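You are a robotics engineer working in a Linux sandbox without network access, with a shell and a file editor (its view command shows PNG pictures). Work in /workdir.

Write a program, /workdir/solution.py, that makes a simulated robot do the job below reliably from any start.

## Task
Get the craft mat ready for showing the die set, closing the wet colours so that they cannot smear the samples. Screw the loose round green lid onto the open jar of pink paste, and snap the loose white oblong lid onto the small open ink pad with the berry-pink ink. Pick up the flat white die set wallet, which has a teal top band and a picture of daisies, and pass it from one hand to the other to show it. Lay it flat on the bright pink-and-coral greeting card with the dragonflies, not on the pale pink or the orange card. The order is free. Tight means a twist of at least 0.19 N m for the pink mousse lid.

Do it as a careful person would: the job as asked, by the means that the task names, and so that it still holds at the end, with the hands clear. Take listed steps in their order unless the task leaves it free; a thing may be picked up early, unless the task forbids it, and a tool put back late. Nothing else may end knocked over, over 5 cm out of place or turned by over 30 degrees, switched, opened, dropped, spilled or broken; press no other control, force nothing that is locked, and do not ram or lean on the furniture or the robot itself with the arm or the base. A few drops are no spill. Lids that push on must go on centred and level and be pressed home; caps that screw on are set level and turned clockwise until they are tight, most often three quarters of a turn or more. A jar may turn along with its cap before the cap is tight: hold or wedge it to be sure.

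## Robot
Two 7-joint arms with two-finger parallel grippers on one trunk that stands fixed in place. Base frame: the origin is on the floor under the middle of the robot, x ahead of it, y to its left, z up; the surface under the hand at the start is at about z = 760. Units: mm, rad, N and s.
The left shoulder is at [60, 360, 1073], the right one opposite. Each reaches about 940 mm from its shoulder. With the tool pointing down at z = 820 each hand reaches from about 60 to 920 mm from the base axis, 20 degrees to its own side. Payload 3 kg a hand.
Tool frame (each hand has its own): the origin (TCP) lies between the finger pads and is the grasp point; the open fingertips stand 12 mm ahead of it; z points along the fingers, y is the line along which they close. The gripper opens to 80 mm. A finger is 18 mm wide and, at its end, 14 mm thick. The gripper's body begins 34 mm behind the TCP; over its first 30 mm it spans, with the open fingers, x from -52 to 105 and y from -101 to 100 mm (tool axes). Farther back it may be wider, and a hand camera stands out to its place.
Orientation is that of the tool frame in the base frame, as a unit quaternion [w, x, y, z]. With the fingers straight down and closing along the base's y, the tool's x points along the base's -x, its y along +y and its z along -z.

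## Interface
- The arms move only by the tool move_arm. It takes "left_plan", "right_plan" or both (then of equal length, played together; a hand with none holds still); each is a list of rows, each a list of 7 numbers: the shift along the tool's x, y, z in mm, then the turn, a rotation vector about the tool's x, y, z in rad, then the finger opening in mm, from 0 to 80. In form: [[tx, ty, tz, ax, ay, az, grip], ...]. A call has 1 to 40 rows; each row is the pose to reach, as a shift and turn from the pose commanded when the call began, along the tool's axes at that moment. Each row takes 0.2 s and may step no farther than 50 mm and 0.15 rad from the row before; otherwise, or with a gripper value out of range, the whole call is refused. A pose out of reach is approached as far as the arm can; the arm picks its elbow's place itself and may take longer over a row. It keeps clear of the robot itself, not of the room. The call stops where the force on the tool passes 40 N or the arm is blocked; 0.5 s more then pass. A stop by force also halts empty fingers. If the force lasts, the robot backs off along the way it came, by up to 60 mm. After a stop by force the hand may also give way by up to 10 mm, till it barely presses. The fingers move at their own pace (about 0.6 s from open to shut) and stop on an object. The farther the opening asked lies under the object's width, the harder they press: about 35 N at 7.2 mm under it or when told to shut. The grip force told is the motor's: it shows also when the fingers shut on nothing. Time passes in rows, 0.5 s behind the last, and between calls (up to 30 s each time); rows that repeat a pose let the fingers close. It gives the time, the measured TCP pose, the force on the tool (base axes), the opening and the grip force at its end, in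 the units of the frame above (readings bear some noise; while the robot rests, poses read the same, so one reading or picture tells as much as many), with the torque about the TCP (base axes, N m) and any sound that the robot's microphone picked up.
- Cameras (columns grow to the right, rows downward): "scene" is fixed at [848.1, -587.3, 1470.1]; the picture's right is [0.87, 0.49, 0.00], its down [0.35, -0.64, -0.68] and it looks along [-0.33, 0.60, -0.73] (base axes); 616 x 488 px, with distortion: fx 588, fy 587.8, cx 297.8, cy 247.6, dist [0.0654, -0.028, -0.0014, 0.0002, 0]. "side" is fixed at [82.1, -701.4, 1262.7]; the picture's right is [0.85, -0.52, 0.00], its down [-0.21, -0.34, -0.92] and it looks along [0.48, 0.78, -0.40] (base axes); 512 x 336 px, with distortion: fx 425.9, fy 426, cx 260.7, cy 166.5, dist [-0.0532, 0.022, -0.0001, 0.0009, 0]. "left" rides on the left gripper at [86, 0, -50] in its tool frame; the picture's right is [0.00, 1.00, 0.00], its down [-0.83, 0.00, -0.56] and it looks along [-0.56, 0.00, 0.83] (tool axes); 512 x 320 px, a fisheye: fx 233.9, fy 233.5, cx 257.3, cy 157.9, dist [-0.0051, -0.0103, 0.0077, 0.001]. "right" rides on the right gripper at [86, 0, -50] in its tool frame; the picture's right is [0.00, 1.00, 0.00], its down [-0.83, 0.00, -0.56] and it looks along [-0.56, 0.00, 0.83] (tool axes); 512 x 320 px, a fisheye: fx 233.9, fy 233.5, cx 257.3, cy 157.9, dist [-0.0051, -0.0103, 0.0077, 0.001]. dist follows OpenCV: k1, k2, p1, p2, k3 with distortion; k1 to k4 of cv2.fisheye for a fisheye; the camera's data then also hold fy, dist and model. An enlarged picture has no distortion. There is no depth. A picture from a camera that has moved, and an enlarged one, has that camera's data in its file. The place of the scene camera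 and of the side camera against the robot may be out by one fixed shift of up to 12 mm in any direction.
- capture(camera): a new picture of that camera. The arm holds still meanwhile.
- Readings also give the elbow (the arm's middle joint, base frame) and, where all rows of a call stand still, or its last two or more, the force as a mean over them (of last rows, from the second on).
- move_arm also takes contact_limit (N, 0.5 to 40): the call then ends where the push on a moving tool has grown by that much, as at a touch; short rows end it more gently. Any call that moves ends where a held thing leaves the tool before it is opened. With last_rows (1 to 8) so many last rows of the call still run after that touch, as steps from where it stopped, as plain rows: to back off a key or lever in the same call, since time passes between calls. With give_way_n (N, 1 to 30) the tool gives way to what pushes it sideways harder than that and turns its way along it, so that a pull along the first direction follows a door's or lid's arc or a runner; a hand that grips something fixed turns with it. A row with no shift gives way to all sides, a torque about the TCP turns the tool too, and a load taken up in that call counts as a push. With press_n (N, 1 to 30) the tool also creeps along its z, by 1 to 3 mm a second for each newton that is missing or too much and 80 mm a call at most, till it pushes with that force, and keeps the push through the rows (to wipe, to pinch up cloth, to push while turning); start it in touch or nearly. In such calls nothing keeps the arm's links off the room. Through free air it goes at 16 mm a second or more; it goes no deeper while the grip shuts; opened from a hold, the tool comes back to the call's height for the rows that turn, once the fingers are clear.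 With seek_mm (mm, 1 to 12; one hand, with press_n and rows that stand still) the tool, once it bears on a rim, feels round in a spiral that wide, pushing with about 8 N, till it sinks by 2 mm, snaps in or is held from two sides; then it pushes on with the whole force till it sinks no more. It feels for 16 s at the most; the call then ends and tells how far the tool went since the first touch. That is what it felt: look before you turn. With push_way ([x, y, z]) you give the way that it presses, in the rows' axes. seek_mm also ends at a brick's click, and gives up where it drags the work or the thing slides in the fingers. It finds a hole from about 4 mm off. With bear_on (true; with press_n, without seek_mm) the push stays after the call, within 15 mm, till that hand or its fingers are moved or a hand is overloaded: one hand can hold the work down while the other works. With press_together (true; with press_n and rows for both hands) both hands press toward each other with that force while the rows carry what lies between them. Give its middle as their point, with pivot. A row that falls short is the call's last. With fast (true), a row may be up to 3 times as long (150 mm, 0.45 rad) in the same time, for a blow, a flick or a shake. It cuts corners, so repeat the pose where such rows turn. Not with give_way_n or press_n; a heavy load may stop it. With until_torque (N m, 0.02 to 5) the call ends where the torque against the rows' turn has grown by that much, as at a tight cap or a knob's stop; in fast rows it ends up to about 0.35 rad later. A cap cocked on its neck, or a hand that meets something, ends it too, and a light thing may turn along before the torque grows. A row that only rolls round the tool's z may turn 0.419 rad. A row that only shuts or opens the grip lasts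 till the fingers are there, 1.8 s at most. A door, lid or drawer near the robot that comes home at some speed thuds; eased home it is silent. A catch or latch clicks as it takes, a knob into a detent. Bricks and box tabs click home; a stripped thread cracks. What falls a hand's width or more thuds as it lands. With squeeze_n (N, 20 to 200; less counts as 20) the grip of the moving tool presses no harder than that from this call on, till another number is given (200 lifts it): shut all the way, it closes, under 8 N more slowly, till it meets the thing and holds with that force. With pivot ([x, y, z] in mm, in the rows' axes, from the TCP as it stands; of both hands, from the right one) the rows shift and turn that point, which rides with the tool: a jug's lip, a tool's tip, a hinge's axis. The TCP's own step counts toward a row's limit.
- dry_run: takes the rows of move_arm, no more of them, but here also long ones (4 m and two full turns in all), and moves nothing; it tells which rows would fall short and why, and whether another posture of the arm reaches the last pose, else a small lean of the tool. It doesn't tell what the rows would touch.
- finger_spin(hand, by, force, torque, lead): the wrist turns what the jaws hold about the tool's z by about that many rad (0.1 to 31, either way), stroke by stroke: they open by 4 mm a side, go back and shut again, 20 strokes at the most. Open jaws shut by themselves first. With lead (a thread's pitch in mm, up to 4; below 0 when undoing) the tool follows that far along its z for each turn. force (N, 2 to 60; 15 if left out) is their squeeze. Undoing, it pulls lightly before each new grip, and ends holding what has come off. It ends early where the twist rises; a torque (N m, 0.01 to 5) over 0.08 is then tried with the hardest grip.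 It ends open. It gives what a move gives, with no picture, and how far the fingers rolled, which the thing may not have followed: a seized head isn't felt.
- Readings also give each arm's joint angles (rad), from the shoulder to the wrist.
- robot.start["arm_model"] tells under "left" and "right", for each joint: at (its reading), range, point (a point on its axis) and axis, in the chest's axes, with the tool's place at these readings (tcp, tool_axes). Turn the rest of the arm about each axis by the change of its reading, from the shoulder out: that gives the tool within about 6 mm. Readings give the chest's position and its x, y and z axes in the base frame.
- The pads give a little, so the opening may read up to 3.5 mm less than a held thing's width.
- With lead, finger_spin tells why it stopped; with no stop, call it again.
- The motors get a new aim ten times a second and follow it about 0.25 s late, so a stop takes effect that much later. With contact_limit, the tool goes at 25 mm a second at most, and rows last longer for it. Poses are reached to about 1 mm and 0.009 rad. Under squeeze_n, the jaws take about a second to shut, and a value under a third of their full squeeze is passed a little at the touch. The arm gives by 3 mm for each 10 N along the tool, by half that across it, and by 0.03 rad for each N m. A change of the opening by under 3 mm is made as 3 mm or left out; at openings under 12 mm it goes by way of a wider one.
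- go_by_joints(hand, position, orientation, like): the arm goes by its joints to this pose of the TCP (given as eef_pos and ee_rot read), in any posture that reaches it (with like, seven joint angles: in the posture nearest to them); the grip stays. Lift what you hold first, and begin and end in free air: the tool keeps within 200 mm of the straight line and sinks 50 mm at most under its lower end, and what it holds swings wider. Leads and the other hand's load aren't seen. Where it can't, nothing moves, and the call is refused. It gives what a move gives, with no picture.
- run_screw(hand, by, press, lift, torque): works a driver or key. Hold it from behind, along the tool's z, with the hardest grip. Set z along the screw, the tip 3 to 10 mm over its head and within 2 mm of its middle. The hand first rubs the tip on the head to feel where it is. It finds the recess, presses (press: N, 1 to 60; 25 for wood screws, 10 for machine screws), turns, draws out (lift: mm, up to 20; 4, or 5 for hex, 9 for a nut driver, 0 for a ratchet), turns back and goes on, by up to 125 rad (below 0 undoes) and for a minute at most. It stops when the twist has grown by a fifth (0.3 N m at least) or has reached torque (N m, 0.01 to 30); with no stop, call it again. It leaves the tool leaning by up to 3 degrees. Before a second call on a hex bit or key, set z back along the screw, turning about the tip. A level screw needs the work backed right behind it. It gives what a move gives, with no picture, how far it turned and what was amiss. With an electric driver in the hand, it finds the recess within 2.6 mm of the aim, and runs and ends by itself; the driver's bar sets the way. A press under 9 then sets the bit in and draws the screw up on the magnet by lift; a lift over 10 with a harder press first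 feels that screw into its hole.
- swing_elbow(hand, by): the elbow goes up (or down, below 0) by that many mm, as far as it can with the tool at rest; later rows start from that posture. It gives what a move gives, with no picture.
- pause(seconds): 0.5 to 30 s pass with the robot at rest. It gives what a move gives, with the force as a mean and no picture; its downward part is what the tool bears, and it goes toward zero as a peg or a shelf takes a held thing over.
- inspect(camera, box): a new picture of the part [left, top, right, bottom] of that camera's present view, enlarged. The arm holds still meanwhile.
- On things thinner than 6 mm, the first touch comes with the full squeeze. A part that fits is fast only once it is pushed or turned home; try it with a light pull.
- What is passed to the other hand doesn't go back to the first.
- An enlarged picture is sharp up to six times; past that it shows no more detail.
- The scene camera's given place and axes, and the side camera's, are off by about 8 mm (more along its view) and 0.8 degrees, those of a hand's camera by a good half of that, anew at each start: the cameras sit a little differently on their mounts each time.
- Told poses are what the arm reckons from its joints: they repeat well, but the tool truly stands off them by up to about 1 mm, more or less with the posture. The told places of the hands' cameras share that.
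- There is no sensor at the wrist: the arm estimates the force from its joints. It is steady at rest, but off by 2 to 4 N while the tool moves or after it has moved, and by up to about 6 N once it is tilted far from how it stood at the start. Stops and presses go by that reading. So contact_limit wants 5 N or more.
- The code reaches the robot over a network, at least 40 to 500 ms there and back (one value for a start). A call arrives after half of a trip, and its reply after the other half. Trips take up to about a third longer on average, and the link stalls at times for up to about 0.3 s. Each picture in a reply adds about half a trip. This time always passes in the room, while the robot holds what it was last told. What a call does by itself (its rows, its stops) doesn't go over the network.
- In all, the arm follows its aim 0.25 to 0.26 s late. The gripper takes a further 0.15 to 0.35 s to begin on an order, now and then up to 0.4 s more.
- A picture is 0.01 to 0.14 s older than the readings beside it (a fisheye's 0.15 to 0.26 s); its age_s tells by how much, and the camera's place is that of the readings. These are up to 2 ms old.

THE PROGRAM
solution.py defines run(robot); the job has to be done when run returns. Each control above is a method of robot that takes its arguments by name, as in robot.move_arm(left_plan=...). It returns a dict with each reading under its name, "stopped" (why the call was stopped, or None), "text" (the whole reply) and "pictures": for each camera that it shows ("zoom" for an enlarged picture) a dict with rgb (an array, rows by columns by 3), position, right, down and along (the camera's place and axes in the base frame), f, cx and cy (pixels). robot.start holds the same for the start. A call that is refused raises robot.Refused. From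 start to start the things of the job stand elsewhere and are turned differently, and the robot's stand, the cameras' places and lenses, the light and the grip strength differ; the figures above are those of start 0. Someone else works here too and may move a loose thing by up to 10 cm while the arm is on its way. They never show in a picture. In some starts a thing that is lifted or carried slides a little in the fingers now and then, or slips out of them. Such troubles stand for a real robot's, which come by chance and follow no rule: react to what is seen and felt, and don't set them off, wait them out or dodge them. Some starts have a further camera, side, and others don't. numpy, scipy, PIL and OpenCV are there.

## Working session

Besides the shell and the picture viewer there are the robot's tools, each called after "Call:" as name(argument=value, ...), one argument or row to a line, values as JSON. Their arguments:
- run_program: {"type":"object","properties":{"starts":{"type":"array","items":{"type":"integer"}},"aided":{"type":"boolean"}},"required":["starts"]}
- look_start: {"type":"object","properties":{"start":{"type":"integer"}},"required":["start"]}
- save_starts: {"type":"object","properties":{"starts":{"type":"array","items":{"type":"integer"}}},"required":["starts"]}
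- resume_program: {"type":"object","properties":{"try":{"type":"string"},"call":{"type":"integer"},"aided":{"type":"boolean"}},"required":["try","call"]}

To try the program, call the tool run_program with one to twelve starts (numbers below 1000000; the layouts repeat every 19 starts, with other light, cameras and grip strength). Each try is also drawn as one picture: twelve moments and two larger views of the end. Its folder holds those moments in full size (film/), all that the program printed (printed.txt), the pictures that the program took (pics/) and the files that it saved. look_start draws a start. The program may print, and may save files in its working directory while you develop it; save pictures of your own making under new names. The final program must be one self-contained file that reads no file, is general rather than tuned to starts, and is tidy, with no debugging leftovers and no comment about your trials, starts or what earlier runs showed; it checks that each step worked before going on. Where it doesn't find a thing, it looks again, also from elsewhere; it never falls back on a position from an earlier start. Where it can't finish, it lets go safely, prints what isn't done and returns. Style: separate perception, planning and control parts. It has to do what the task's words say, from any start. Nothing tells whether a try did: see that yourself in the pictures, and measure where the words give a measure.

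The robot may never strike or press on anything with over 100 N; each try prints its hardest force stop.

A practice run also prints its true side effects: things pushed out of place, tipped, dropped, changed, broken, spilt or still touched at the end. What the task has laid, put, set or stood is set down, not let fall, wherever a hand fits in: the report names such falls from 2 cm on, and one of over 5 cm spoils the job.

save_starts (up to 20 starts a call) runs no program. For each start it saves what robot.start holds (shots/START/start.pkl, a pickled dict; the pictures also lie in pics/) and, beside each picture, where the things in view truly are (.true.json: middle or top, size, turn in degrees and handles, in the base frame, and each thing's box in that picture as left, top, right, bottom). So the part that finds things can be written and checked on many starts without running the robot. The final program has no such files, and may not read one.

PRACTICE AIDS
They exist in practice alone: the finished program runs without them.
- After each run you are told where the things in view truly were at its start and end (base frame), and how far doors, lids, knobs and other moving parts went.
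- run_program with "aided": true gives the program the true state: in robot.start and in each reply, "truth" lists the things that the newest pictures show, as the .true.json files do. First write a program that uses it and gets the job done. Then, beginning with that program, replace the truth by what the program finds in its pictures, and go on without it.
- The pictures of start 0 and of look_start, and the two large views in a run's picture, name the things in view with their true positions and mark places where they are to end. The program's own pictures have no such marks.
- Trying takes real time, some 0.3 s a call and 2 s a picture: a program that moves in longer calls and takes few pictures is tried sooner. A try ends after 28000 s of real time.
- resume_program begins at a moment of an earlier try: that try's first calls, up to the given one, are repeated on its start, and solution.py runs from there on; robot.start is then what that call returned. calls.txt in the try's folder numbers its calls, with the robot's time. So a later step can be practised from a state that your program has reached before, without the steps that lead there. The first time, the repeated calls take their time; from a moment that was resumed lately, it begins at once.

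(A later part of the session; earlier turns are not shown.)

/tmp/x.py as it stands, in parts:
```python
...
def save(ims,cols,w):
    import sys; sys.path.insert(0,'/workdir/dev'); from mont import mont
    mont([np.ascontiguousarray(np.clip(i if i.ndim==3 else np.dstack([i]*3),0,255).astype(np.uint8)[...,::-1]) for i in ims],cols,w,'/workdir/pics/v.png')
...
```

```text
truly, at the start (base frame, mm): pink mousse jar middle [853.0, -82.0, 784.0], turned -99.0 degrees; pink dye ink pad middle [589.0, -107.0, 773.0], turned -66.0 degrees; die set wallet middle [412.0, 180.0, 848.0], turned -90.0 degrees; dragonfly greeting card middle [696.0, 149.0, 769.0], turned -85.0 degrees; yellow blending tool middle [560.0, -255.0, 796.0], turned -90.0 degrees; pink blending tool middle [630.0, -255.0, 796.0], turned -90.0 degrees; wooden stamp middle [535.0, -355.0, 772.0], turned -82.0 degrees; wooden stamp middle [600.0, -340.0, 772.0], turned -96.0 degrees; coral dye pad lid middle [606.0, -144.0, 778.0], turned -66.0 degrees; die wallet cover middle [412.0, 180.0, 850.0], turned to -0.0 degrees (shut 0.0, open 178.0); white blending tool middle [700.0, -252.0, 796.0], turned -90.0 degrees; coral dye ink pad middle [606.0, -144.0, 773.0], turned -66.0 degrees; pink dye pad lid middle [450.0, -120.0, 766.0], turned -90.0 degrees; punch lever middle [749.0, -340.0, 807.0], turned to -0.0 degrees (shut 0.0, open 15.0); yellow pigment pad lid middle [719.0, -118.0, 815.0], turned -119.0 degrees; wooden card rack middle [440.0, 180.0, 803.0], turned -90.0 degrees
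truly, at the end (base frame, mm): pink mousse jar middle [853.0, -82.0, 784.0], turned -118.0 degrees; pink dye ink pad middle [588.0, -107.0, 773.0], turned -66.0 degrees; die set wallet middle [697.0, 142.0, 775.0], turned -86.0 degrees; dragonfly greeting card middle [696.0, 149.0, 770.0], turned -84.0 degrees; wooden stamp middle [535.0, -355.0, 772.0], turned -82.0 degrees; yellow blending tool middle [560.0, -255.0, 796.0], turned -90.0 degrees; wooden stamp middle [600.0, -340.0, 772.0], turned -96.0 degrees; wooden card rack middle [440.0, 180.0, 803.0], turned -90.0 degrees; cream card panel middle [595.0, -485.0, 760.0], turned -87.0 degrees; pink blending tool middle [630.0, -255.0, 796.0], turned -90.0 degrees; peach card blank front middle [610.0, 565.0, 764.0], turned to 2.4 degrees (shut 0.0, open 178.0); peach card blank middle [610.0, 565.0, 760.0], turned -92.0 degrees; leaf folder flap middle [657.0, 339.0, 769.0], turned to -0.0 degrees (shut 0.0, open 178.0); leaf embossing folder middle [657.0, 339.0, 767.0], turned -59.0 degrees; blue cleaning cloth middle [358.0, -692.0, 761.0], its own corners [[251.0, -595.0, 761.0], [259.0, -793.0, 761.0], [458.0, -785.0, 761.0], [450.0, -588.0, 761.0]], 100% lying open; flower folder flap middle [689.0, 304.0, 774.0], turned to -0.0 degrees (shut 0.0, open 178.0)
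truly, parts that move: die wallet cover turns from 0 (shut) to 178 (open) degrees: -0 at the start, -0 to -0 on the way, -0 at the end; punch lever turns from 0 (shut) to 15 (open) degrees: -0 at the start, -0 to -0 on the way, -0 at the end; leaf folder flap turns from 0 (shut) to 178 (open) degrees: -0 at the start, -0 to -0 on the way, -0 at the end; flower folder flap turns from 0 (shut) to 178 (open) degrees: -0 at the start, -0 to -0 on the way, -0 at the end; dragonfly greeting card front turns from 0 (shut) to 178 (open) degrees: -0 at the start, -0 to -0 on the way, -0 at the end; white card blank front turns from 0 (shut) to 178 (open) degrees: 2.4 at the start, 2.4 to 2.4 on the way, 2.4 at the end; pale pink greeting card front turns from 0 (shut) to 178 (open) degrees: -0 at the start, -0 to -0 on the way, -0 at the end; orange card flap turns from 0 (shut) to 178 (open) degrees: -0 at the start, -0 to -0 on the way, -0 at the end

start 466: the program ran to its end; ended at 411 s after 234 calls; force stops 0; side effects: none; picture: runs/030_start466/film.png
truly, at the start (base frame, mm): pink mousse jar middle [787.0, -90.0, 784.0], turned 29.0 degrees; pink dye ink pad middle [539.0, -107.0, 773.0], turned -66.0 degrees; die set wallet middle [362.0, 180.0, 848.0], turned -90.0 degrees; dragonfly greeting card middle [646.0, 149.0, 769.0], turned -85.0 degrees; yellow blending tool middle [510.0, -255.0, 796.0], turned -90.0 degrees; coral dye pad lid middle [556.0, -144.0, 778.0], turned -66.0 degrees; pink blending tool middle [580.0, -255.0, 796.0], turned -90.0 degrees; coral dye ink pad middle [556.0, -144.0, 773.0], turned -66.0 degrees; yellow pigment pad lid middle [670.0, -118.0, 815.0], turned -119.0 degrees; yellow pigment ink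 pad middle [670.0, -118.0, 809.0], turned -119.0 degrees; white blending tool middle [650.0, -252.0, 796.0], turned -90.0 degrees; red pigment pad lid middle [670.0, -116.0, 797.0], turned -114.0 degrees; red pigment ink pad middle [670.0, -116.0, 791.0], turned -114.0 degrees; green pigment pad lid middle [668.0, -113.0, 779.0], turned -112.0 degrees; green pigment ink pad middle [668.0, -113.0, 773.0], turned -112.0 degrees; wooden stamp middle [550.0, -340.0, 772.0], turned -96.0 degrees
truly, at the end (base frame, mm): pink mousse jar middle [788.0, -90.0, 784.0], turned 24.0 degrees; pink dye ink pad middle [539.0, -106.0, 773.0], turned -66.0 degrees; die set wallet middle [646.0, 143.0, 775.0], turned -86.0 degrees; dragonfly greeting card middle [646.0, 149.0, 770.0], turned -84.0 degrees; wooden stamp middle [485.0, -355.0, 772.0], turned -82.0 degrees; wooden stamp middle [550.0, -340.0, 772.0], turned -96.0 degrees; yellow blending tool middle [510.0, -255.0, 796.0], turned -90.0 degrees; cream card panel middle [545.0, -485.0, 760.0], turned -87.0 degrees; wooden card rack middle [390.0, 180.0, 803.0], turned -90.0 degrees; pink blending tool middle [580.0, -255.0, 796.0], turned -90.0 degrees; leaf folder flap middle [607.0, 339.0, 769.0], turned to -0.0 degrees (shut 0.0, open 178.0); peach card blank front middle [560.0, 565.0, 764.0], turned to 2.4 degrees (shut 0.0, open 178.0); leaf embossing folder middle [607.0, 339.0, 767.0], turned -59.0 degrees; peach card blank middle [560.0, 565.0, 760.0], turned -92.0 degrees; leaf folder sleeve middle [634.0, 355.0, 768.0], turned -59.0 degrees; flower folder flap middle [639.0, 305.0, 774.0], turned to -0.0 degrees (shut 0.0, open 178.0)
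truly, parts that move: flower folder flap turns from 0 (shut) to 178 (open) degrees: -0 at the start, -0 to -0 on the way, -0 at the end; leaf folder flap turns from 0 (shut) to 178 (open) degrees: -0 at the start, -0 to -0 on the way, -0 at the end; dragonfly greeting card front turns from 0 (shut) to 178 (open) degrees: -0 at the start, -0 to -0 on the way, -0 at the end; die wallet cover turns from 0 (shut) to 178 (open) degrees: -0 at the start, -0.1 to -0 on the way, -0 at the end; punch lever turns from 0 (shut) to 15 (open) degrees: -0 at the start, -0 to -0 on the way, -0 at the end; white card blank front turns from 0 (shut) to 178 (open) degrees: 2.4 at the start, 2.4 to 2.4 on the way, 2.4 at the end; pale pink greeting card front turns from 0 (shut) to 178 (open) degrees: -0 at the start, -0 to -0 on the way, -0 at the end; orange card flap turns from 0 (shut) to 178 (open) degrees: -0 at the start, -0 to -0 on the way, -0 at the end

start 467: the program ran to its end; ended at 404 s after 239 calls; force stops 0; side effects: none; picture: runs/030_start467/film.png
truly, at the start (base frame, mm): pink mousse jar middle [822.0, -119.0, 784.0], turned 173.0 degrees; pink dye ink pad middle [589.0, -57.0, 773.0], turned -66.0 degrees; die set wallet middle [413.0, 230.0, 848.0], turned -90.0 degrees; dragonfly greeting card middle [697.0, 199.0, 769.0], turned -85.0 degrees; pink blending tool middle [630.0, -205.0, 796.0], turned -90.0 degrees; white blending tool middle [700.0, -202.0, 796.0], turned -90.0 degrees; yellow blending tool middle [560.0, -205.0, 796.0], turned -90.0 degrees; punch lever middle [749.0, -290.0, 807.0], turned to -0.0 degrees (shut 0.0, open 15.0); wooden stamp middle [600.0, -290.0, 772.0], turned -96.0 degrees; yellow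 pigment pad lid middle [719.0, -68.0, 815.0], turned -119.0 degrees; coral dye pad lid middle [606.0, -94.0, 778.0], turned -66.0 degrees; yellow pigment ink pad middle [719.0, -68.0, 809.0], turned -119.0 degrees; die wallet cover middle [413.0, 230.0, 850.0], turned to -0.0 degrees (shut 0.0, open 178.0); coral dye ink pad middle [606.0, -94.0, 773.0], turned -66.0 degrees; wooden stamp middle [535.0, -305.0, 772.0], turned -82.0 degrees; red pigment pad lid middle [720.0, -66.0, 797.0], turned -114.0 degrees
truly, at the end (base frame, mm): pink mousse jar middle [823.0, -119.0, 784.0], turned 116.0 degrees; pink dye ink pad middle [589.0, -57.0, 773.0], turned -66.0 degrees; die set wallet middle [697.0, 193.0, 775.0], turned -86.0 degrees; dragonfly greeting card middle [696.0, 199.0, 770.0], turned -85.0 degrees; wooden card rack middle [440.0, 230.0, 803.0], turned -90.0 degrees; wooden stamp middle [535.0, -305.0, 772.0], turned -82.0 degrees; cream card panel middle [595.0, -435.0, 760.0], turned -87.0 degrees; wooden stamp middle [600.0, -290.0, 772.0], turned -96.0 degrees; blue cleaning cloth middle [358.0, -642.0, 761.0], its own corners [[251.0, -545.0, 761.0], [259.0, -743.0, 761.0], [458.0, -735.0, 761.0], [450.0, -538.0, 761.0]], 100% lying open; yellow blending tool middle [560.0, -205.0, 796.0], turned -90.0 degrees; leaf folder flap middle [657.0, 389.0, 769.0], turned to -0.0 degrees (shut 0.0, open 178.0); leaf embossing folder middle [657.0, 389.0, 767.0], turned -59.0 degrees; white card blank front middle [585.0, -610.0, 764.0], turned to 2.4 degrees (shut 0.0, open 178.0); white card blank middle [585.0, -610.0, 760.0], turned -92.0 degrees; peach card blank front middle [610.0, 615.0, 764.0], turned to 2.4 degrees (shut 0.0, open 178.0); flower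 folder flap middle [689.0, 354.0, 774.0], turned to -0.0 degrees (shut 0.0, open 178.0)
truly, parts that move: punch lever turns from 0 (shut) to 15 (open) degrees: -0 at the start, -0 to -0 on the way, -0 at the end; die wallet cover turns from 0 (shut) to 178 (open) degrees: -0 at the start, -0 to -0 on the way, -0 at the end; dragonfly greeting card front turns from 0 (shut) to 178 (open) degrees: -0 at the start, -0 to -0 on the way, -0 at the end; flower folder flap turns from 0 (shut) to 178 (open) degrees: -0 at the start, -0 to -0 on the way, -0 at the end; leaf folder flap turns from 0 (shut) to 178 (open) degrees: -0 at the start, -0 to -0 on the way, -0 at the end; orange card flap turns from 0 (shut) to 178 (open) degrees: -0 at the start, -0 to -0 on the way, -0 at the end; white card blank front turns from 0 (shut) to 178 (open) degrees: 2.4 at the start, 2.4 to 2.4 on the way, 2.4 at the end; pale pink greeting card front turns from 0 (shut) to 178 (open) degrees: -0 at the start, -0 to -0 on the way, -0 at the end

start 468: the program ran to its end; ended at 426 s after 243 calls; force stops 0; side effects: none; picture: runs/030_start468/film.png
truly, at the start (base frame, mm): pink mousse jar middle [794.0, -164.0, 784.0], turned 14.0 degrees; pink dye ink pad middle [539.0, -107.0, 773.0], turned -66.0 degrees; die set wallet middle [362.0, 180.0, 848.0], turned -90.0 degrees; dragonfly greeting card middle [646.0, 149.0, 769.0], turned -85.0 degrees; flower folder flap middle [639.0, 304.0, 774.0], turned to -0.0 degrees (shut 0.0, open 178.0); flower embossing folder middle [639.0, 304.0, 772.0], turned -68.0 degrees; leaf folder flap middle [607.0, 339.0, 769.0], turned to -0.0 degrees (shut 0.0, open 178.0); leaf embossing folder middle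 [607.0, 339.0, 767.0], turned -59.0 degrees; flower folder sleeve middle [669.0, 316.0, 773.0], turned -68.0 degrees; pink blending tool middle [580.0, -255.0, 796.0], turned -90.0 degrees; leaf folder sleeve middle [634.0, 355.0, 768.0], turned -59.0 degrees; yellow blending tool middle [510.0, -255.0, 796.0], turned -90.0 degrees; white blending tool middle [650.0, -252.0, 796.0], turned -90.0 degrees; yellow pigment pad lid middle [669.0, -118.0, 815.0], turned -119.0 degrees; dragonfly greeting card front middle [646.0, 149.0, 771.0], turned to -0.0 degrees (shut 0.0, open 178.0); coral dye pad lid middle [556.0, -144.0, 778.0], turned -66.0 degrees
truly, at the end (base frame, mm): pink mousse jar middle [795.0, -164.0, 784.0], turned -40.0 degrees; pink dye ink pad middle [539.0, -107.0, 773.0], turned -66.0 degrees; die set wallet middle [647.0, 142.0, 775.0], turned -86.0 degrees; dragonfly greeting card middle [646.0, 149.0, 770.0], turned -84.0 degrees; wooden stamp middle [485.0, -355.0, 772.0], turned -82.0 degrees; wooden stamp middle [550.0, -340.0, 772.0], turned -96.0 degrees; yellow blending tool middle [510.0, -255.0, 796.0], turned -90.0 degrees; cream card panel middle [545.0, -485.0, 760.0], turned -87.0 degrees; wooden card rack middle [390.0, 180.0, 803.0], turned -90.0 degrees; pink blending tool middle [580.0, -255.0, 796.0], turned -90.0 degrees; leaf folder flap middle [607.0, 339.0, 769.0], turned to -0.0 degrees (shut 0.0, open 178.0); peach card blank front middle [560.0, 565.0, 764.0], turned to 2.4 degrees (shut 0.0, open 178.0); leaf embossing folder middle [607.0, 339.0, 767.0], turned -59.0 degrees; peach card blank middle [560.0, 565.0, 760.0], turned -92.0 degrees; leaf folder sleeve middle [634.0, 355.0, 768.0], turned -59.0 degrees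; flower folder flap middle [639.0, 304.0, 774.0], turned to -0.0 degrees (shut 0.0, open 178.0)
truly, parts that move: flower folder flap turns from 0 (shut) to 178 (open) degrees: -0 at the start, -0 to -0 on the way, -0 at the end; leaf folder flap turns from 0 (shut) to 178 (open) degrees: -0 at the start, -0 to -0 on the way, -0 at the end; dragonfly greeting card front turns from 0 (shut) to 178 (open) degrees: -0 at the start, -0 to -0 on the way, -0 at the end; die wallet cover turns from 0 (shut) to 178 (open) degrees: -0 at the start, -0 to -0 on the way, -0 at the end; punch lever turns from 0 (shut) to 15 (open) degrees: -0 at the start, -0 to -0 on the way, -0 at the end; white card blank front turns from 0 (shut) to 178 (open) degrees: 2.4 at the start, 2.4 to 2.4 on the way, 2.4 at the end; pale pink greeting card front turns from 0 (shut) to 178 (open) degrees: -0 at the start, -0 to -0 on the way, -0 at the end; orange card flap turns from 0 (shut) to 178 (open) degrees: -0 at the start, -0 to -0 on the way, -0 at the end

start 470: the program ran to its end; ended at 459 s after 240 calls; force stops 0; side effects: none; picture: runs/030_start470/film.png
truly, at the start (base frame, mm): pink mousse jar middle [832.0, -170.0, 784.0], turned 85.0 degrees; pink dye ink pad middle [589.0, -107.0, 773.0], turned -66.0 degrees; die set wallet middle [412.0, 180.0, 848.0], turned -90.0 degrees; dragonfly greeting card middle [696.0, 149.0, 769.0], turned -85.0 degrees; die wallet cover middle [412.0, 180.0, 850.0], turned to -0.0 degrees (shut 0.0, open 178.0); wooden card rack middle [440.0, 180.0, 803.0], turned -90.0 degrees; yellow blending tool middle [560.0, -255.0, 796.0], turned -90.0 degrees; pink mousse lid middle [450.0, 0.0, 767.0], turned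 -90.0 degrees; pink dye pad lid middle [450.0, -120.0, 766.0], turned -90.0 degrees; pink blending tool middle [630.0, -255.0, 796.0], turned -90.0 degrees; orange card flap middle [635.0, 25.0, 768.0], turned to -0.0 degrees (shut 0.0, open 178.0); wooden stamp middle [535.0, -355.0, 772.0], turned -82.0 degrees; dragonfly greeting card front middle [696.0, 149.0, 771.0], turned to -0.0 degrees (shut 0.0, open 178.0); coral dye pad lid middle [606.0, -144.0, 778.0], turned -66.0 degrees; coral dye ink pad middle [606.0, -144.0, 773.0], turned -66.0 degrees; glass craft mat middle [695.0, 97.0, 763.0], turned -90.0 degrees
truly, at the end (base frame, mm): pink mousse jar middle [833.0, -169.0, 784.0], turned 65.0 degrees; pink dye ink pad middle [590.0, -107.0, 773.0], turned -66.0 degrees; die set wallet middle [698.0, 143.0, 775.0], turned -87.0 degrees; dragonfly greeting card middle [696.0, 149.0, 770.0], turned -84.0 degrees; wooden stamp middle [535.0, -355.0, 772.0], turned -82.0 degrees; yellow blending tool middle [560.0, -255.0, 796.0], turned -90.0 degrees; wooden stamp middle [600.0, -340.0, 772.0], turned -96.0 degrees; wooden card rack middle [440.0, 180.0, 803.0], turned -90.0 degrees; cream card panel middle [595.0, -485.0, 760.0], turned -87.0 degrees; pink blending tool middle [630.0, -255.0, 796.0], turned -90.0 degrees; peach card blank front middle [610.0, 565.0, 764.0], turned to 2.4 degrees (shut 0.0, open 178.0); peach card blank middle [610.0, 565.0, 760.0], turned -92.0 degrees; leaf folder flap middle [657.0, 339.0, 769.0], turned to -0.0 degrees (shut 0.0, open 178.0); leaf embossing folder middle [657.0, 339.0, 767.0], turned -59.0 degrees; blue cleaning cloth middle [358.0, -692.0, 761.0], its own corners [[251.0, -595.0, 761.0], [259.0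, -793.0, 761.0], [458.0, -785.0, 761.0], [450.0, -588.0, 761.0]], 100% lying open; flower folder flap middle [689.0, 304.0, 774.0], turned to -0.0 degrees (shut 0.0, open 178.0)
truly, parts that move: die wallet cover turns from 0 (shut) to 178 (open) degrees: -0 at the start, -0 to -0 on the way, -0 at the end; orange card flap turns from 0 (shut) to 178 (open) degrees: -0 at the start, -0 to -0 on the way, -0 at the end; dragonfly greeting card front turns from 0 (shut) to 178 (open) degrees: -0 at the start, -0 to -0 on the way, -0 at the end; flower folder flap turns from 0 (shut) to 178 (open) degrees: -0 at the start, -0 to -0 on the way, -0 at the end; leaf folder flap turns from 0 (shut) to 178 (open) degrees: -0 at the start, -0 to -0 on the way, -0 at the end; white card blank front turns from 0 (shut) to 178 (open) degrees: 2.4 at the start, 2.4 to 2.4 on the way, 2.4 at the end; pale pink greeting card front turns from 0 (shut) to 178 (open) degrees: -0 at the start, -0 to -0 on the way, -0 at the end; peach card blank front turns from 0 (shut) to 178 (open) degrees: 2.4 at the start, 2.4 to 2.4 on the way, 2.4 at the end

start 471: the program ran to its end; ended at 471 s after 249 calls; force stops 0; side effects: none; picture: runs/030_start471/film.png
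truly, at the start (base frame, mm): pink mousse jar middle [889.0, -105.0, 784.0], turned 56.0 degrees; pink dye ink pad middle [639.0, -57.0, 773.0], turned -66.0 degrees; die set wallet middle [463.0, 230.0, 848.0], turned -90.0 degrees; dragonfly greeting card middle [747.0, 199.0, 769.0], turned -85.0 degrees; die wallet cover middle [463.0, 230.0, 850.0], turned to -0.0 degrees (shut 0.0, open 178.0); wooden card rack middle [490.0, 230.0, 803.0], turned -90.0 degrees; yellow blending tool middle [610.0, -205.0, 796.0], turned -90.0 degrees; pink blending tool middle [680.0, -205.0, 796.0], turned -90.0 degrees; coral dye pad lid middle [656.0, -94.0, 778.0], turned -66.0 degrees; yellow pigment pad lid middle [769.0, -68.0, 815.0], turned -119.0 degrees; white blending tool middle [750.0, -202.0, 796.0], turned -90.0 degrees; coral dye ink pad middle [656.0, -94.0, 773.0], turned -66.0 degrees; pink mousse lid middle [500.0, 50.0, 767.0], turned -90.0 degrees; yellow pigment ink pad middle [769.0, -68.0, 809.0], turned -119.0 degrees; red pigment pad lid middle [770.0, -66.0, 797.0], turned -114.0 degrees; wooden stamp middle [650.0, -290.0, 772.0], turned -96.0 degrees
truly, at the end (base frame, mm): pink mousse jar middle [889.0, -105.0, 784.0], turned 2.0 degrees; pink dye ink pad middle [639.0, -57.0, 773.0], turned -66.0 degrees; die set wallet middle [746.0, 193.0, 775.0], turned -85.0 degrees; dragonfly greeting card middle [746.0, 199.0, 770.0], turned -85.0 degrees; wooden card rack middle [490.0, 230.0, 803.0], turned -90.0 degrees; wooden stamp middle [585.0, -305.0, 772.0], turned -82.0 degrees; blue cleaning cloth middle [408.0, -642.0, 761.0], its own corners [[301.0, -545.0, 761.0], [309.0, -743.0, 761.0], [508.0, -735.0, 761.0], [500.0, -538.0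, 761.0]], 100% lying open; cream card panel middle [645.0, -435.0, 760.0], turned -87.0 degrees; wooden stamp middle [650.0, -290.0, 772.0], turned -96.0 degrees; yellow blending tool middle [610.0, -205.0, 796.0], turned -90.0 degrees; white card blank front middle [635.0, -610.0, 764.0], turned to 2.4 degrees (shut 0.0, open 178.0); leaf folder flap middle [707.0, 389.0, 769.0], turned to -0.0 degrees (shut 0.0, open 178.0); white card blank middle [635.0, -610.0, 760.0], turned -92.0 degrees; leaf embossing folder middle [707.0, 389.0, 767.0], turned -59.0 degrees; peach card blank front middle [660.0, 615.0, 764.0], turned to 2.4 degrees (shut 0.0, open 178.0); peach card blank middle [660.0, 615.0, 760.0], turned -92.0 degrees
truly, parts that move: die wallet cover turns from 0 (shut) to 178 (open) degrees: -0 at the start, -0 to -0 on the way, -0 at the end; dragonfly greeting card front turns from 0 (shut) to 178 (open) degrees: -0 at the start, -0 to -0 on the way, -0 at the end; leaf folder flap turns from 0 (shut) to 178 (open) degrees: -0 at the start, -0 to -0 on the way, -0 at the end; orange card flap turns from 0 (shut) to 178 (open) degrees: -0 at the start, -0 to -0 on the way, -0 at the end; flower folder flap turns from 0 (shut) to 178 (open) degrees: -0 at the start, -0 to -0 on the way, -0 at the end; white card blank front turns from 0 (shut) to 178 (open) degrees: 2.4 at the start, 2.4 to 2.4 on the way, 2.4 at the end; pale pink greeting card front turns from 0 (shut) to 178 (open) degrees: -0 at the start, -0 to -0 on the way, -0 at the end; peach card blank front turns from 0 (shut) to 178 (open) degrees: 2.4 at the start, 2.4 to 2.4 on the way, 2.4 at the end

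start 472: the program ran to its end; ended at 404 s after 248 calls; force stops 0; side effects: none; picture: runs/030_start472/film.png
truly, at the start (base frame, mm): pink mousse jar middle [785.0, -106.0, 784.0], turned 30.0 degrees; pink dye ink pad middle [539.0, -107.0, 773.0], turned -66.0 degrees; die set wallet middle [362.0, 180.0, 848.0], turned -90.0 degrees; dragonfly greeting card middle [646.0, 149.0, 769.0], turned -85.0 degrees; white blending tool middle [650.0, -252.0, 796.0], turned -90.0 degrees; pink blending tool middle [580.0, -255.0, 796.0], turned -90.0 degrees; die wallet cover middle [362.0, 180.0, 850.0], turned to -0.0 degrees (shut 0.0, open 178.0); yellow pigment pad lid middle [669.0, -118.0, 815.0], turned -119.0 degrees; punch lever middle [699.0, -340.0, 807.0], turned to -0.0 degrees (shut 0.0, open 15.0); yellow pigment ink pad middle [669.0, -118.0, 809.0], turned -119.0 degrees; yellow blending tool middle [510.0, -255.0, 796.0], turned -90.0 degrees; red pigment pad lid middle [670.0, -116.0, 797.0], turned -114.0 degrees; red pigment ink pad middle [670.0, -116.0, 791.0], turned -114.0 degrees; coral dye pad lid middle [556.0, -144.0, 778.0], turned -66.0 degrees; wooden card rack middle [390.0, 180.0, 803.0], turned -90.0 degrees; flower punch middle [700.0, -340.0, 778.0], turned -90.0 degrees
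truly, at the end (base frame, mm): pink mousse jar middle [786.0, -106.0, 784.0], turned 13.0 degrees; pink dye ink pad middle [539.0, -107.0, 773.0], turned -66.0 degrees; die set wallet middle [648.0, 142.0, 775.0], turned -87.0 degrees; dragonfly greeting card middle [646.0, 149.0, 770.0], turned -85.0 degrees; wooden stamp middle [485.0, -355.0, 772.0], turned -82.0 degrees; wooden stamp middle [550.0, -340.0, 772.0], turned -96.0 degrees; yellow blending tool middle [510.0, -255.0, 796.0], turned -90.0 degrees; cream card panel middle [545.0, -485.0, 760.0], turned -87.0 degrees; wooden card rack middle [390.0, 180.0, 803.0], turned -90.0 degrees; pink blending tool middle [580.0, -255.0, 796.0], turned -90.0 degrees; leaf folder flap middle [607.0, 339.0, 769.0], turned to -0.0 degrees (shut 0.0, open 178.0); peach card blank front middle [560.0, 565.0, 764.0], turned to 2.4 degrees (shut 0.0, open 178.0); leaf embossing folder middle [607.0, 339.0, 767.0], turned -59.0 degrees; peach card blank middle [560.0, 565.0, 760.0], turned -92.0 degrees; leaf folder sleeve middle [634.0, 355.0, 768.0], turned -59.0 degrees; flower folder flap middle [639.0, 304.0, 774.0], turned to -0.0 degrees (shut 0.0, open 178.0)
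truly, parts that move: die wallet cover turns from 0 (shut) to 178 (open) degrees: -0 at the start, -0.1 to -0 on the way, -0 at the end; punch lever turns from 0 (shut) to 15 (open) degrees: -0 at the start, -0 to -0 on the way, -0 at the end; dragonfly greeting card front turns from 0 (shut) to 178 (open) degrees: -0 at the start, -0 to -0 on the way, -0 at the end; orange card flap turns from 0 (shut) to 178 (open) degrees: -0 at the start, -0 to -0 on the way, -0 at the end; flower folder flap turns from 0 (shut) to 178 (open) degrees: -0 at the start, -0 to -0 on the way, -0 at the end; leaf folder flap turns from 0 (shut) to 178 (open) degrees: -0 at the start, -0 to -0 on the way, -0 at the end; white card blank front turns from 0 (shut) to 178 (open) degrees: 2.4 at the start, 2.4 to 2.4 on the way, 2.4 at the end; pale pink greeting card front turns from 0 (shut) to 178 (open) degrees: -0 at the start, -0 to -0 on the way, -0 at the end

start 473: the program ran to its end; ended at 406 s after 246 calls; force stops 0; side effects: none; picture: runs/030_start473/film.png
truly, at the start (base frame, mm): pink mousse jar middle [819.0, -81.0, 784.0], turned 3.0 degrees; pink dye ink pad middle [589.0, -107.0, 773.0], turned -66.0 degrees; die set wallet middle [412.0, 180.0, 848.0], turned -90.0 degrees; dragonfly greeting card middle [696.0, 149.0, 769.0], turned -85.0 degrees; die wallet cover middle [412.0, 180.0, 850.0], turned to -0.0 degrees (shut 0.0, open 178.0); wooden card rack middle [440.0, 180.0, 803.0], turned -90.0 degrees; leaf folder flap middle [657.0, 339.0, 769.0], turned to -0.0 degrees (shut 0.0, open 178.0); flower folder flap middle [689.0, 304.0, 774.0], turned to -0.0 degrees (shut 0.0, open 178.0); leaf embossing folder middle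 [657.0, 339.0, 767.0], turned -59.0 degrees; flower embossing folder middle [689.0, 304.0, 772.0], turned -68.0 degrees; dragonfly greeting card front middle [696.0, 149.0, 771.0], turned to -0.0 degrees (shut 0.0, open 178.0); leaf folder sleeve middle [684.0, 355.0, 768.0], turned -59.0 degrees; flower folder sleeve middle [719.0, 316.0, 773.0], turned -68.0 degrees; glass craft mat middle [695.0, 97.0, 763.0], turned -90.0 degrees; yellow blending tool middle [560.0, -255.0, 796.0], turned -90.0 degrees; pink dye pad lid middle [450.0, -120.0, 766.0], turned -90.0 degrees
truly, at the end (base frame, mm): pink mousse jar middle [819.0, -80.0, 784.0], turned -14.0 degrees; pink dye ink pad middle [588.0, -108.0, 773.0], turned -66.0 degrees; die set wallet middle [697.0, 145.0, 775.0], turned -86.0 degrees; dragonfly greeting card middle [696.0, 149.0, 770.0], turned -85.0 degrees; wooden stamp middle [535.0, -355.0, 772.0], turned -82.0 degrees; yellow blending tool middle [560.0, -255.0, 796.0], turned -90.0 degrees; wooden stamp middle [600.0, -340.0, 772.0], turned -96.0 degrees; wooden card rack middle [440.0, 180.0, 803.0], turned -90.0 degrees; cream card panel middle [595.0, -485.0, 760.0], turned -87.0 degrees; pink blending tool middle [630.0, -255.0, 796.0], turned -90.0 degrees; peach card blank front middle [610.0, 565.0, 764.0], turned to 2.4 degrees (shut 0.0, open 178.0); peach card blank middle [610.0, 565.0, 760.0], turned -92.0 degrees; leaf folder flap middle [657.0, 339.0, 769.0], turned to -0.0 degrees (shut 0.0, open 178.0); leaf embossing folder middle [657.0, 339.0, 767.0], turned -59.0 degrees; blue cleaning cloth middle [358.0, -692.0, 761.0], its own corners [[251.0, -595.0, 761.0], [259.0, -793.0, 761.0], [458.0, -785.0, 761.0], [450.0,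 -588.0, 761.0]], 100% lying open; flower folder flap middle [689.0, 304.0, 774.0], turned to -0.0 degrees (shut 0.0, open 178.0)
truly, parts that move: die wallet cover turns from 0 (shut) to 178 (open) degrees: -0 at the start, -0 to -0 on the way, -0 at the end; leaf folder flap turns from 0 (shut) to 178 (open) degrees: -0 at the start, -0 to -0 on the way, -0 at the end; flower folder flap turns from 0 (shut) to 178 (open) degrees: -0 at the start, -0 to -0 on the way, -0 at the end; dragonfly greeting card front turns from 0 (shut) to 178 (open) degrees: -0 at the start, -0 to -0 on the way, -0 at the end; orange card flap turns from 0 (shut) to 178 (open) degrees: -0 at the start, -0 to -0 on the way, -0 at the end; white card blank front turns from 0 (shut) to 178 (open) degrees: 2.4 at the start, 2.4 to 2.4 on the way, 2.4 at the end; pale pink greeting card front turns from 0 (shut) to 178 (open) degrees: -0 at the start, -0 to -0 on the way, -0 at the end; peach card blank front turns from 0 (shut) to 178 (open) degrees: 2.4 at the start, 2.4 to 2.4 on the way, 2.4 at the end

start 474: the program ran to its end; ended at 399 s after 229 calls; force stops 0; side effects: none; picture: runs/030_start474/film.png
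truly, at the start (base frame, mm): pink mousse jar middle [843.0, -102.0, 784.0], turned -45.0 degrees; pink dye ink pad middle [589.0, -107.0, 773.0], turned -66.0 degrees; die set wallet middle [412.0, 180.0, 848.0], turned -90.0 degrees; dragonfly greeting card middle [696.0, 149.0, 769.0], turned -85.0 degrees; die wallet cover middle [412.0, 180.0, 850.0], turned to -0.0 degrees (shut 0.0, open 178.0); pink blending tool middle [630.0, -255.0, 796.0], turned -90.0 degrees; yellow blending tool middle [560.0, -255.0, 796.0], turned -90.0 degrees; punch lever middle [749.0, -340.0, 807.0], turned to -0.0 degrees (shut 0.0, open 15.0); wooden stamp middle [600.0, -340.0, 772.0], turned -96.0 degrees; white blending tool middle [700.0, -252.0, 796.0], turned -90.0 degrees; wooden stamp middle [535.0, -355.0, 772.0], turned -82.0 degrees; wooden card rack middle [440.0, 180.0, 803.0], turned -90.0 degrees; dragonfly greeting card front middle [696.0, 149.0, 771.0], turned to -0.0 degrees (shut 0.0, open 178.0); flower folder flap middle [689.0, 304.0, 774.0], turned to -0.0 degrees (shut 0.0, open 178.0); flower embossing folder middle [689.0, 304.0, 772.0], turned -68.0 degrees; flower punch middle [750.0, -340.0, 778.0], turned -90.0 degrees
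truly, at the end (base frame, mm): pink mousse jar middle [844.0, -102.0, 784.0], turned -53.0 degrees; pink dye ink pad middle [589.0, -106.0, 773.0], turned -66.0 degrees; die set wallet middle [696.0, 144.0, 775.0], turned -87.0 degrees; dragonfly greeting card middle [696.0, 149.0, 770.0], turned -85.0 degrees; wooden stamp middle [535.0, -355.0, 772.0], turned -82.0 degrees; yellow blending tool middle [560.0, -255.0, 796.0], turned -90.0 degrees; wooden stamp middle [600.0, -340.0, 772.0], turned -96.0 degrees; cream card panel middle [595.0, -485.0, 760.0], turned -87.0 degrees; wooden card rack middle [440.0, 180.0, 803.0], turned -90.0 degrees; pink blending tool middle [630.0, -255.0, 796.0], turned -90.0 degrees; peach card blank front middle [610.0, 565.0, 764.0], turned to 2.4 degrees (shut 0.0, open 178.0); peach card blank middle [610.0, 565.0, 760.0], turned -92.0 degrees; leaf folder flap middle [657.0, 339.0, 769.0], turned to -0.0 degrees (shut 0.0, open 178.0); leaf embossing folder middle [657.0, 339.0, 767.0], turned -59.0 degrees; blue cleaning cloth middle [358.0, -692.0, 761.0], its own corners [[251.0, -595.0, 761.0], [259.0, -793.0, 761.0], [458.0, -785.0, 761.0], [450.0, -588.0, 761.0]], 100% lying open; white card blank front middle [585.0, -660.0, 764.0], turned to 2.4 degrees (shut 0.0, open 178.0)
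truly, parts that move: die wallet cover turns from 0 (shut) to 178 (open) degrees: -0 at the start, -0 to -0 on the way, -0 at the end; punch lever turns from 0 (shut) to 15 (open) degrees: -0 at the start, -0 to -0 on the way, -0 at the end; dragonfly greeting card front turns from 0 (shut) to 178 (open) degrees: -0 at the start, -0 to -0 on the way, -0 at the end; flower folder flap turns from 0 (shut) to 178 (open) degrees: -0 at the start, -0 to -0 on the way, -0 at the end; leaf folder flap turns from 0 (shut) to 178 (open) degrees: -0 at the start, -0 to -0 on the way, -0 at the end; orange card flap turns from 0 (shut) to 178 (open) degrees: -0 at the start, -0 to -0 on the way, -0 at the end; white card blank front turns from 0 (shut) to 178 (open) degrees: 2.4 at the start, 2.4 to 2.4 on the way, 2.4 at the end; pale pink greeting card front turns from 0 (shut) to 178 (open) degrees: -0 at the start, -0 to -0 on the way, -0 at the end
```

```bash
cd /workdir; cp solution.py /tmp/final_v6.py; rm -rf /tmp/src_v6; cp -r src /tmp/src_v6; for r in runs/030_*; do echo "$r printed: [$(cat $r/printed.txt)]"; done; ls runs/030_start461 runs/030_start461/film; ls runs/030_start461/pics | head -5; sed -n '1,3p;60,64p' runs/030_start461/calls.txt | cut -c1-400
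```

```text
runs/030_start457 printed: []
runs/030_start461 printed: []
runs/030_start462 printed: []
runs/030_start464 printed: []
runs/030_start466 printed: []
runs/030_start467 printed: []
runs/030_start468 printed: []
runs/030_start470 printed: []
runs/030_start471 printed: []
runs/030_start472 printed: []
runs/030_start473 printed: []
runs/030_start474 printed: []
runs/030_start461:
calls.txt
film
film.png
pics
printed.txt
solution.py

runs/030_start461/film:
00_0s.png
01_28s.png
02_73s.png
03_92s.png
04_124s.png
05_154s.png
06_200s.png
07_257s.png
08_319s.png
09_378s.png
10_470s.png
11_574s.png
000_left.json
000_left.png
000_right.json
000_right.png
000_scene.json
1 1.7 s go_by_joints
2 3.9 s go_by_joints
3 4.2 s capture
60 123.7 s move_arm
61 125.1 s move_arm
62 126.2 s move_arm
63 129.6 s move_arm
64 131.3 s move_arm
```

View /workdir/runs/030_start461/film.png

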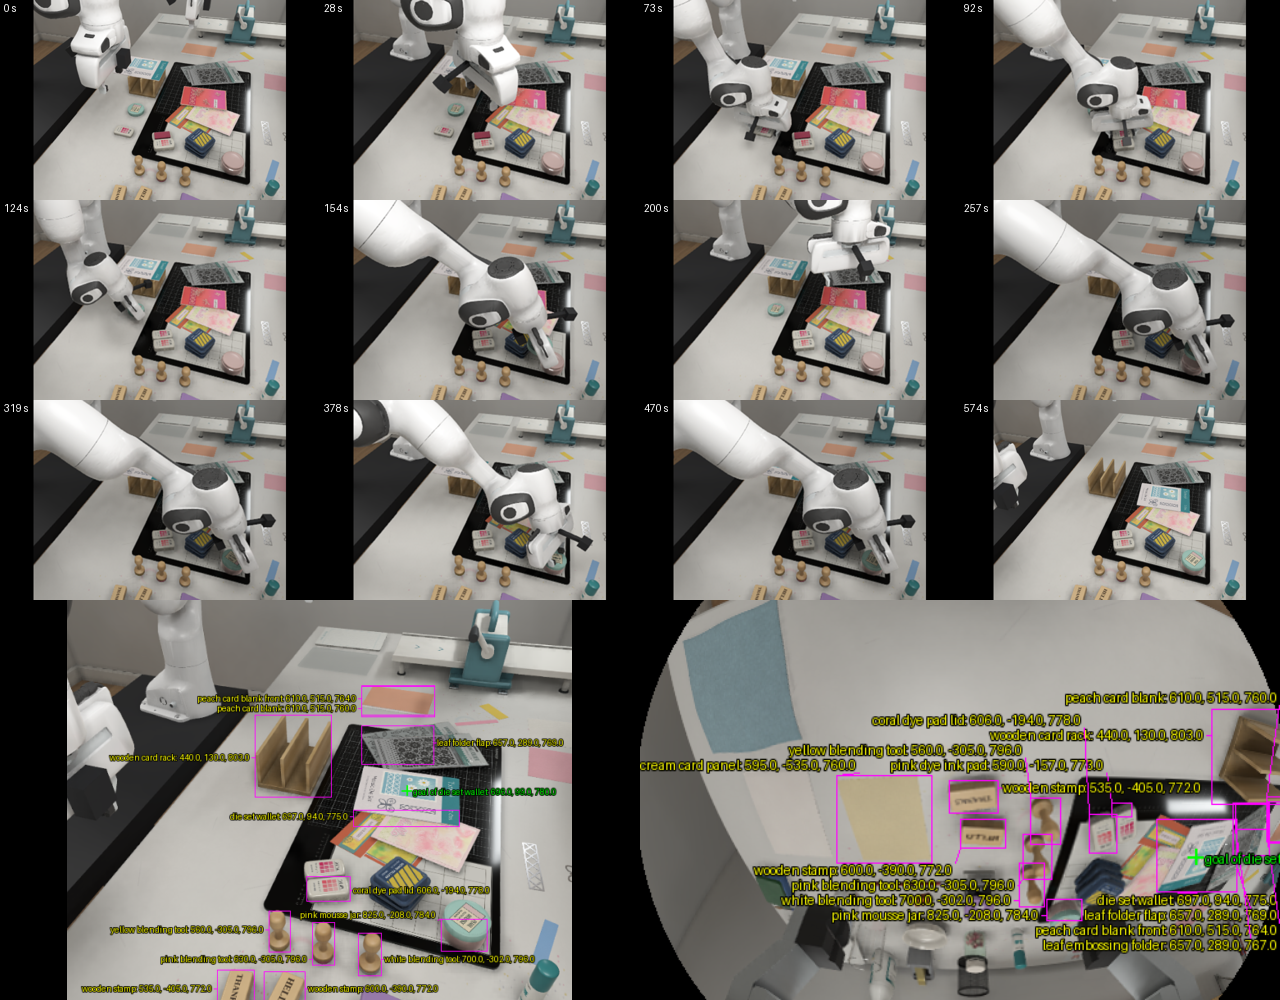

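```bash
cd /workdir; ls runs | tail -15; cmp solution.py /tmp/final_v6.py && echo same; wc -l solution.py; sed -n 45,110p runs/030_start461/calls.txt; ls runs/030_start461/pics | head -120; ls runs/030_start461/film
```

```text
029_start431
029_start433
029_start437
030_start457
030_start461
030_start462
030_start464
030_start466
030_start467
030_start468
030_start470
030_start471
030_start472
030_start473
030_start474
same
1399 solution.py
45 94.5 s move_arm
46 96.5 s move_arm
47 98.1 s move_arm
48 99.4 s move_arm
49 100.4 s move_arm
50 101.7 s move_arm
51 102.0 s capture
52 102.5 s inspect
53 104.5 s move_arm
54 107.8 s go_by_joints
55 116.0 s move_arm
56 116.3 s capture
57 116.8 s inspect
58 118.6 s move_arm
59 121.6 s move_arm
60 123.7 s move_arm
61 125.1 s move_arm
62 126.2 s move_arm
63 129.6 s move_arm
64 131.3 s move_arm
65 131.6 s capture
66 132.0 s inspect
67 132.5 s capture
68 133.0 s inspect
69 135.0 s pause
70 136.7 s pause
71 137.9 s move_arm
72 138.9 s move_arm
73 139.2 s capture
74 139.6 s inspect
75 140.1 s capture
76 140.6 s inspect
77 142.6 s pause
78 144.3 s pause
79 145.5 s move_arm
80 146.5 s move_arm
81 146.8 s capture
82 147.2 s inspect
83 147.7 s capture
84 148.2 s inspect
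85 150.2 s pause
86 151.9 s pause
87 153.1 s move_arm
88 154.2 s move_arm
89 157.6 s move_arm
90 162.1 s move_arm
91 163.9 s move_arm
92 166.1 s move_arm
93 167.5 s move_arm
94 170.3 s move_arm
95 176.0 s go_by_joints
96 177.8 s go_by_joints
97 178.0 s capture
98 180.5 s go_by_joints
99 180.8 s capture
100 182.8 s go_by_joints
101 183.1 s capture
102 187.9 s go_by_joints
103 188.1 s capture
104 190.4 s go_by_joints
105 190.7 s capture
106 192.7 s go_by_joints
107 194.7 s go_by_joints
108 194.9 s capture
109 197.5 s go_by_joints
110 197.7 s capture
000_left.json
000_left.png
000_right.json
000_right.png
000_scene.json
000_scene.png
000_side.json
000_side.png
003_left.json
003_left.png
006_left.json
006_left.png
009_left.json
009_left.png
012_left.json
012_left.png
014_left.json
014_left.png
018_right.json
018_right.png
020_right.json
020_right.png
023_right.json
023_right.png
025_right.json
025_right.png
028_right.json
028_right.png
030_right.json
030_right.png
035_right.json
035_right.png
036_zoom.json
036_zoom.png
046_right.json
046_right.png
047_zoom.json
047_zoom.png
048_right.json
048_right.png
049_zoom.json
049_zoom.png
063_right.json
063_right.png
064_zoom.json
064_zoom.png
070_right.json
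070_right.png
071_zoom.json
071_zoom.png
081_right.json
081_right.png
082_zoom.json
082_zoom.png
083_right.json
083_right.png
084_zoom.json
084_zoom.png
090_right.json
090_right.png
091_zoom.json
091_zoom.png
092_right.json
092_right.png
093_zoom.json
093_zoom.png
099_right.json
099_right.png
100_zoom.json
100_zoom.png
101_right.json
101_right.png
102_zoom.json
102_zoom.png
118_left.json
118_left.png
120_left.json
120_left.png
122_left.json
122_left.png
125_left.json
125_left.png
127_left.json
127_left.png
130_right.json
130_right.png
132_right.json
132_right.png
135_right.json
135_right.png
137_right.json
137_right.png
139_right.json
139_right.png
141_right.json
141_right.png
145_right.json
145_right.png
146_zoom.json
146_zoom.png
155_right.json
155_right.png
156_zoom.json
156_zoom.png
157_right.json
157_right.png
158_zoom.json
158_zoom.png
163_right.json
163_right.png
164_zoom.json
164_zoom.png
165_right.json
165_right.png
166_zoom.json
166_zoom.png
170_right.json
170_right.png
171_zoom.json
171_zoom.png
00_0s.png
01_28s.png
02_73s.png
03_92s.png
04_124s.png
05_154s.png
06_200s.png
07_257s.png
08_319s.png
09_378s.png
10_470s.png
11_574s.png
```

```bash
cd /workdir; for d in runs/030_*; do echo "$d calls=$(wc -l < $d/calls.txt) last=$(tail -1 $d/calls.txt) printed=$(wc -c < $d/printed.txt)"; done
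```

```text
runs/030_start457 calls=236 last=236 407.5 s go_by_joints printed=0
runs/030_start461 calls=318 last=318 573.5 s go_by_joints printed=0
runs/030_start462 calls=248 last=248 417.1 s go_by_joints printed=0
runs/030_start464 calls=241 last=241 449.7 s go_by_joints printed=0
runs/030_start466 calls=234 last=234 410.8 s go_by_joints printed=0
runs/030_start467 calls=239 last=239 404.3 s go_by_joints printed=0
runs/030_start468 calls=243 last=243 425.7 s go_by_joints printed=0
runs/030_start470 calls=240 last=240 458.9 s go_by_joints printed=0
runs/030_start471 calls=249 last=249 470.8 s go_by_joints printed=0
runs/030_start472 calls=248 last=248 403.5 s go_by_joints printed=0
runs/030_start473 calls=246 last=246 406.1 s go_by_joints printed=0
runs/030_start474 calls=229 last=229 398.7 s go_by_joints printed=0
```

```bash
cd /workdir; python3 - <<'E'
from PIL import Image, ImageDraw
import glob
names=['070_right','071_zoom','081_right','082_zoom','083_right','084_zoom','090_right','091_zoom','099_right','100_zoom','145_right','146_zoom']
W,H=512,320
m=Image.new('RGB',(W*3,H*4))
for i,n in enumerate(names):
    im=Image.open(f'runs/030_start461/pics/{n}.png').convert('RGB'); im.thumbnail((W,H))
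    ImageDraw.Draw(im).text((4,4),n,fill=(255,255,0))
    m.paste(im,((i%3)*W,(i//3)*H))
m.save('/tmp/m461.png')
for d in sorted(glob.glob('runs/030_*'))[:1]:
    print(glob.glob(d+'/*'))
    print(Image.open(glob.glob(d+'/film/11_*')[0]).size)
E
```

```text
['runs/030_start457/film', 'runs/030_start457/calls.txt', 'runs/030_start457/solution.py', 'runs/030_start457/printed.txt', 'runs/030_start457/pics', 'runs/030_start457/film.png']
(640, 400)
```

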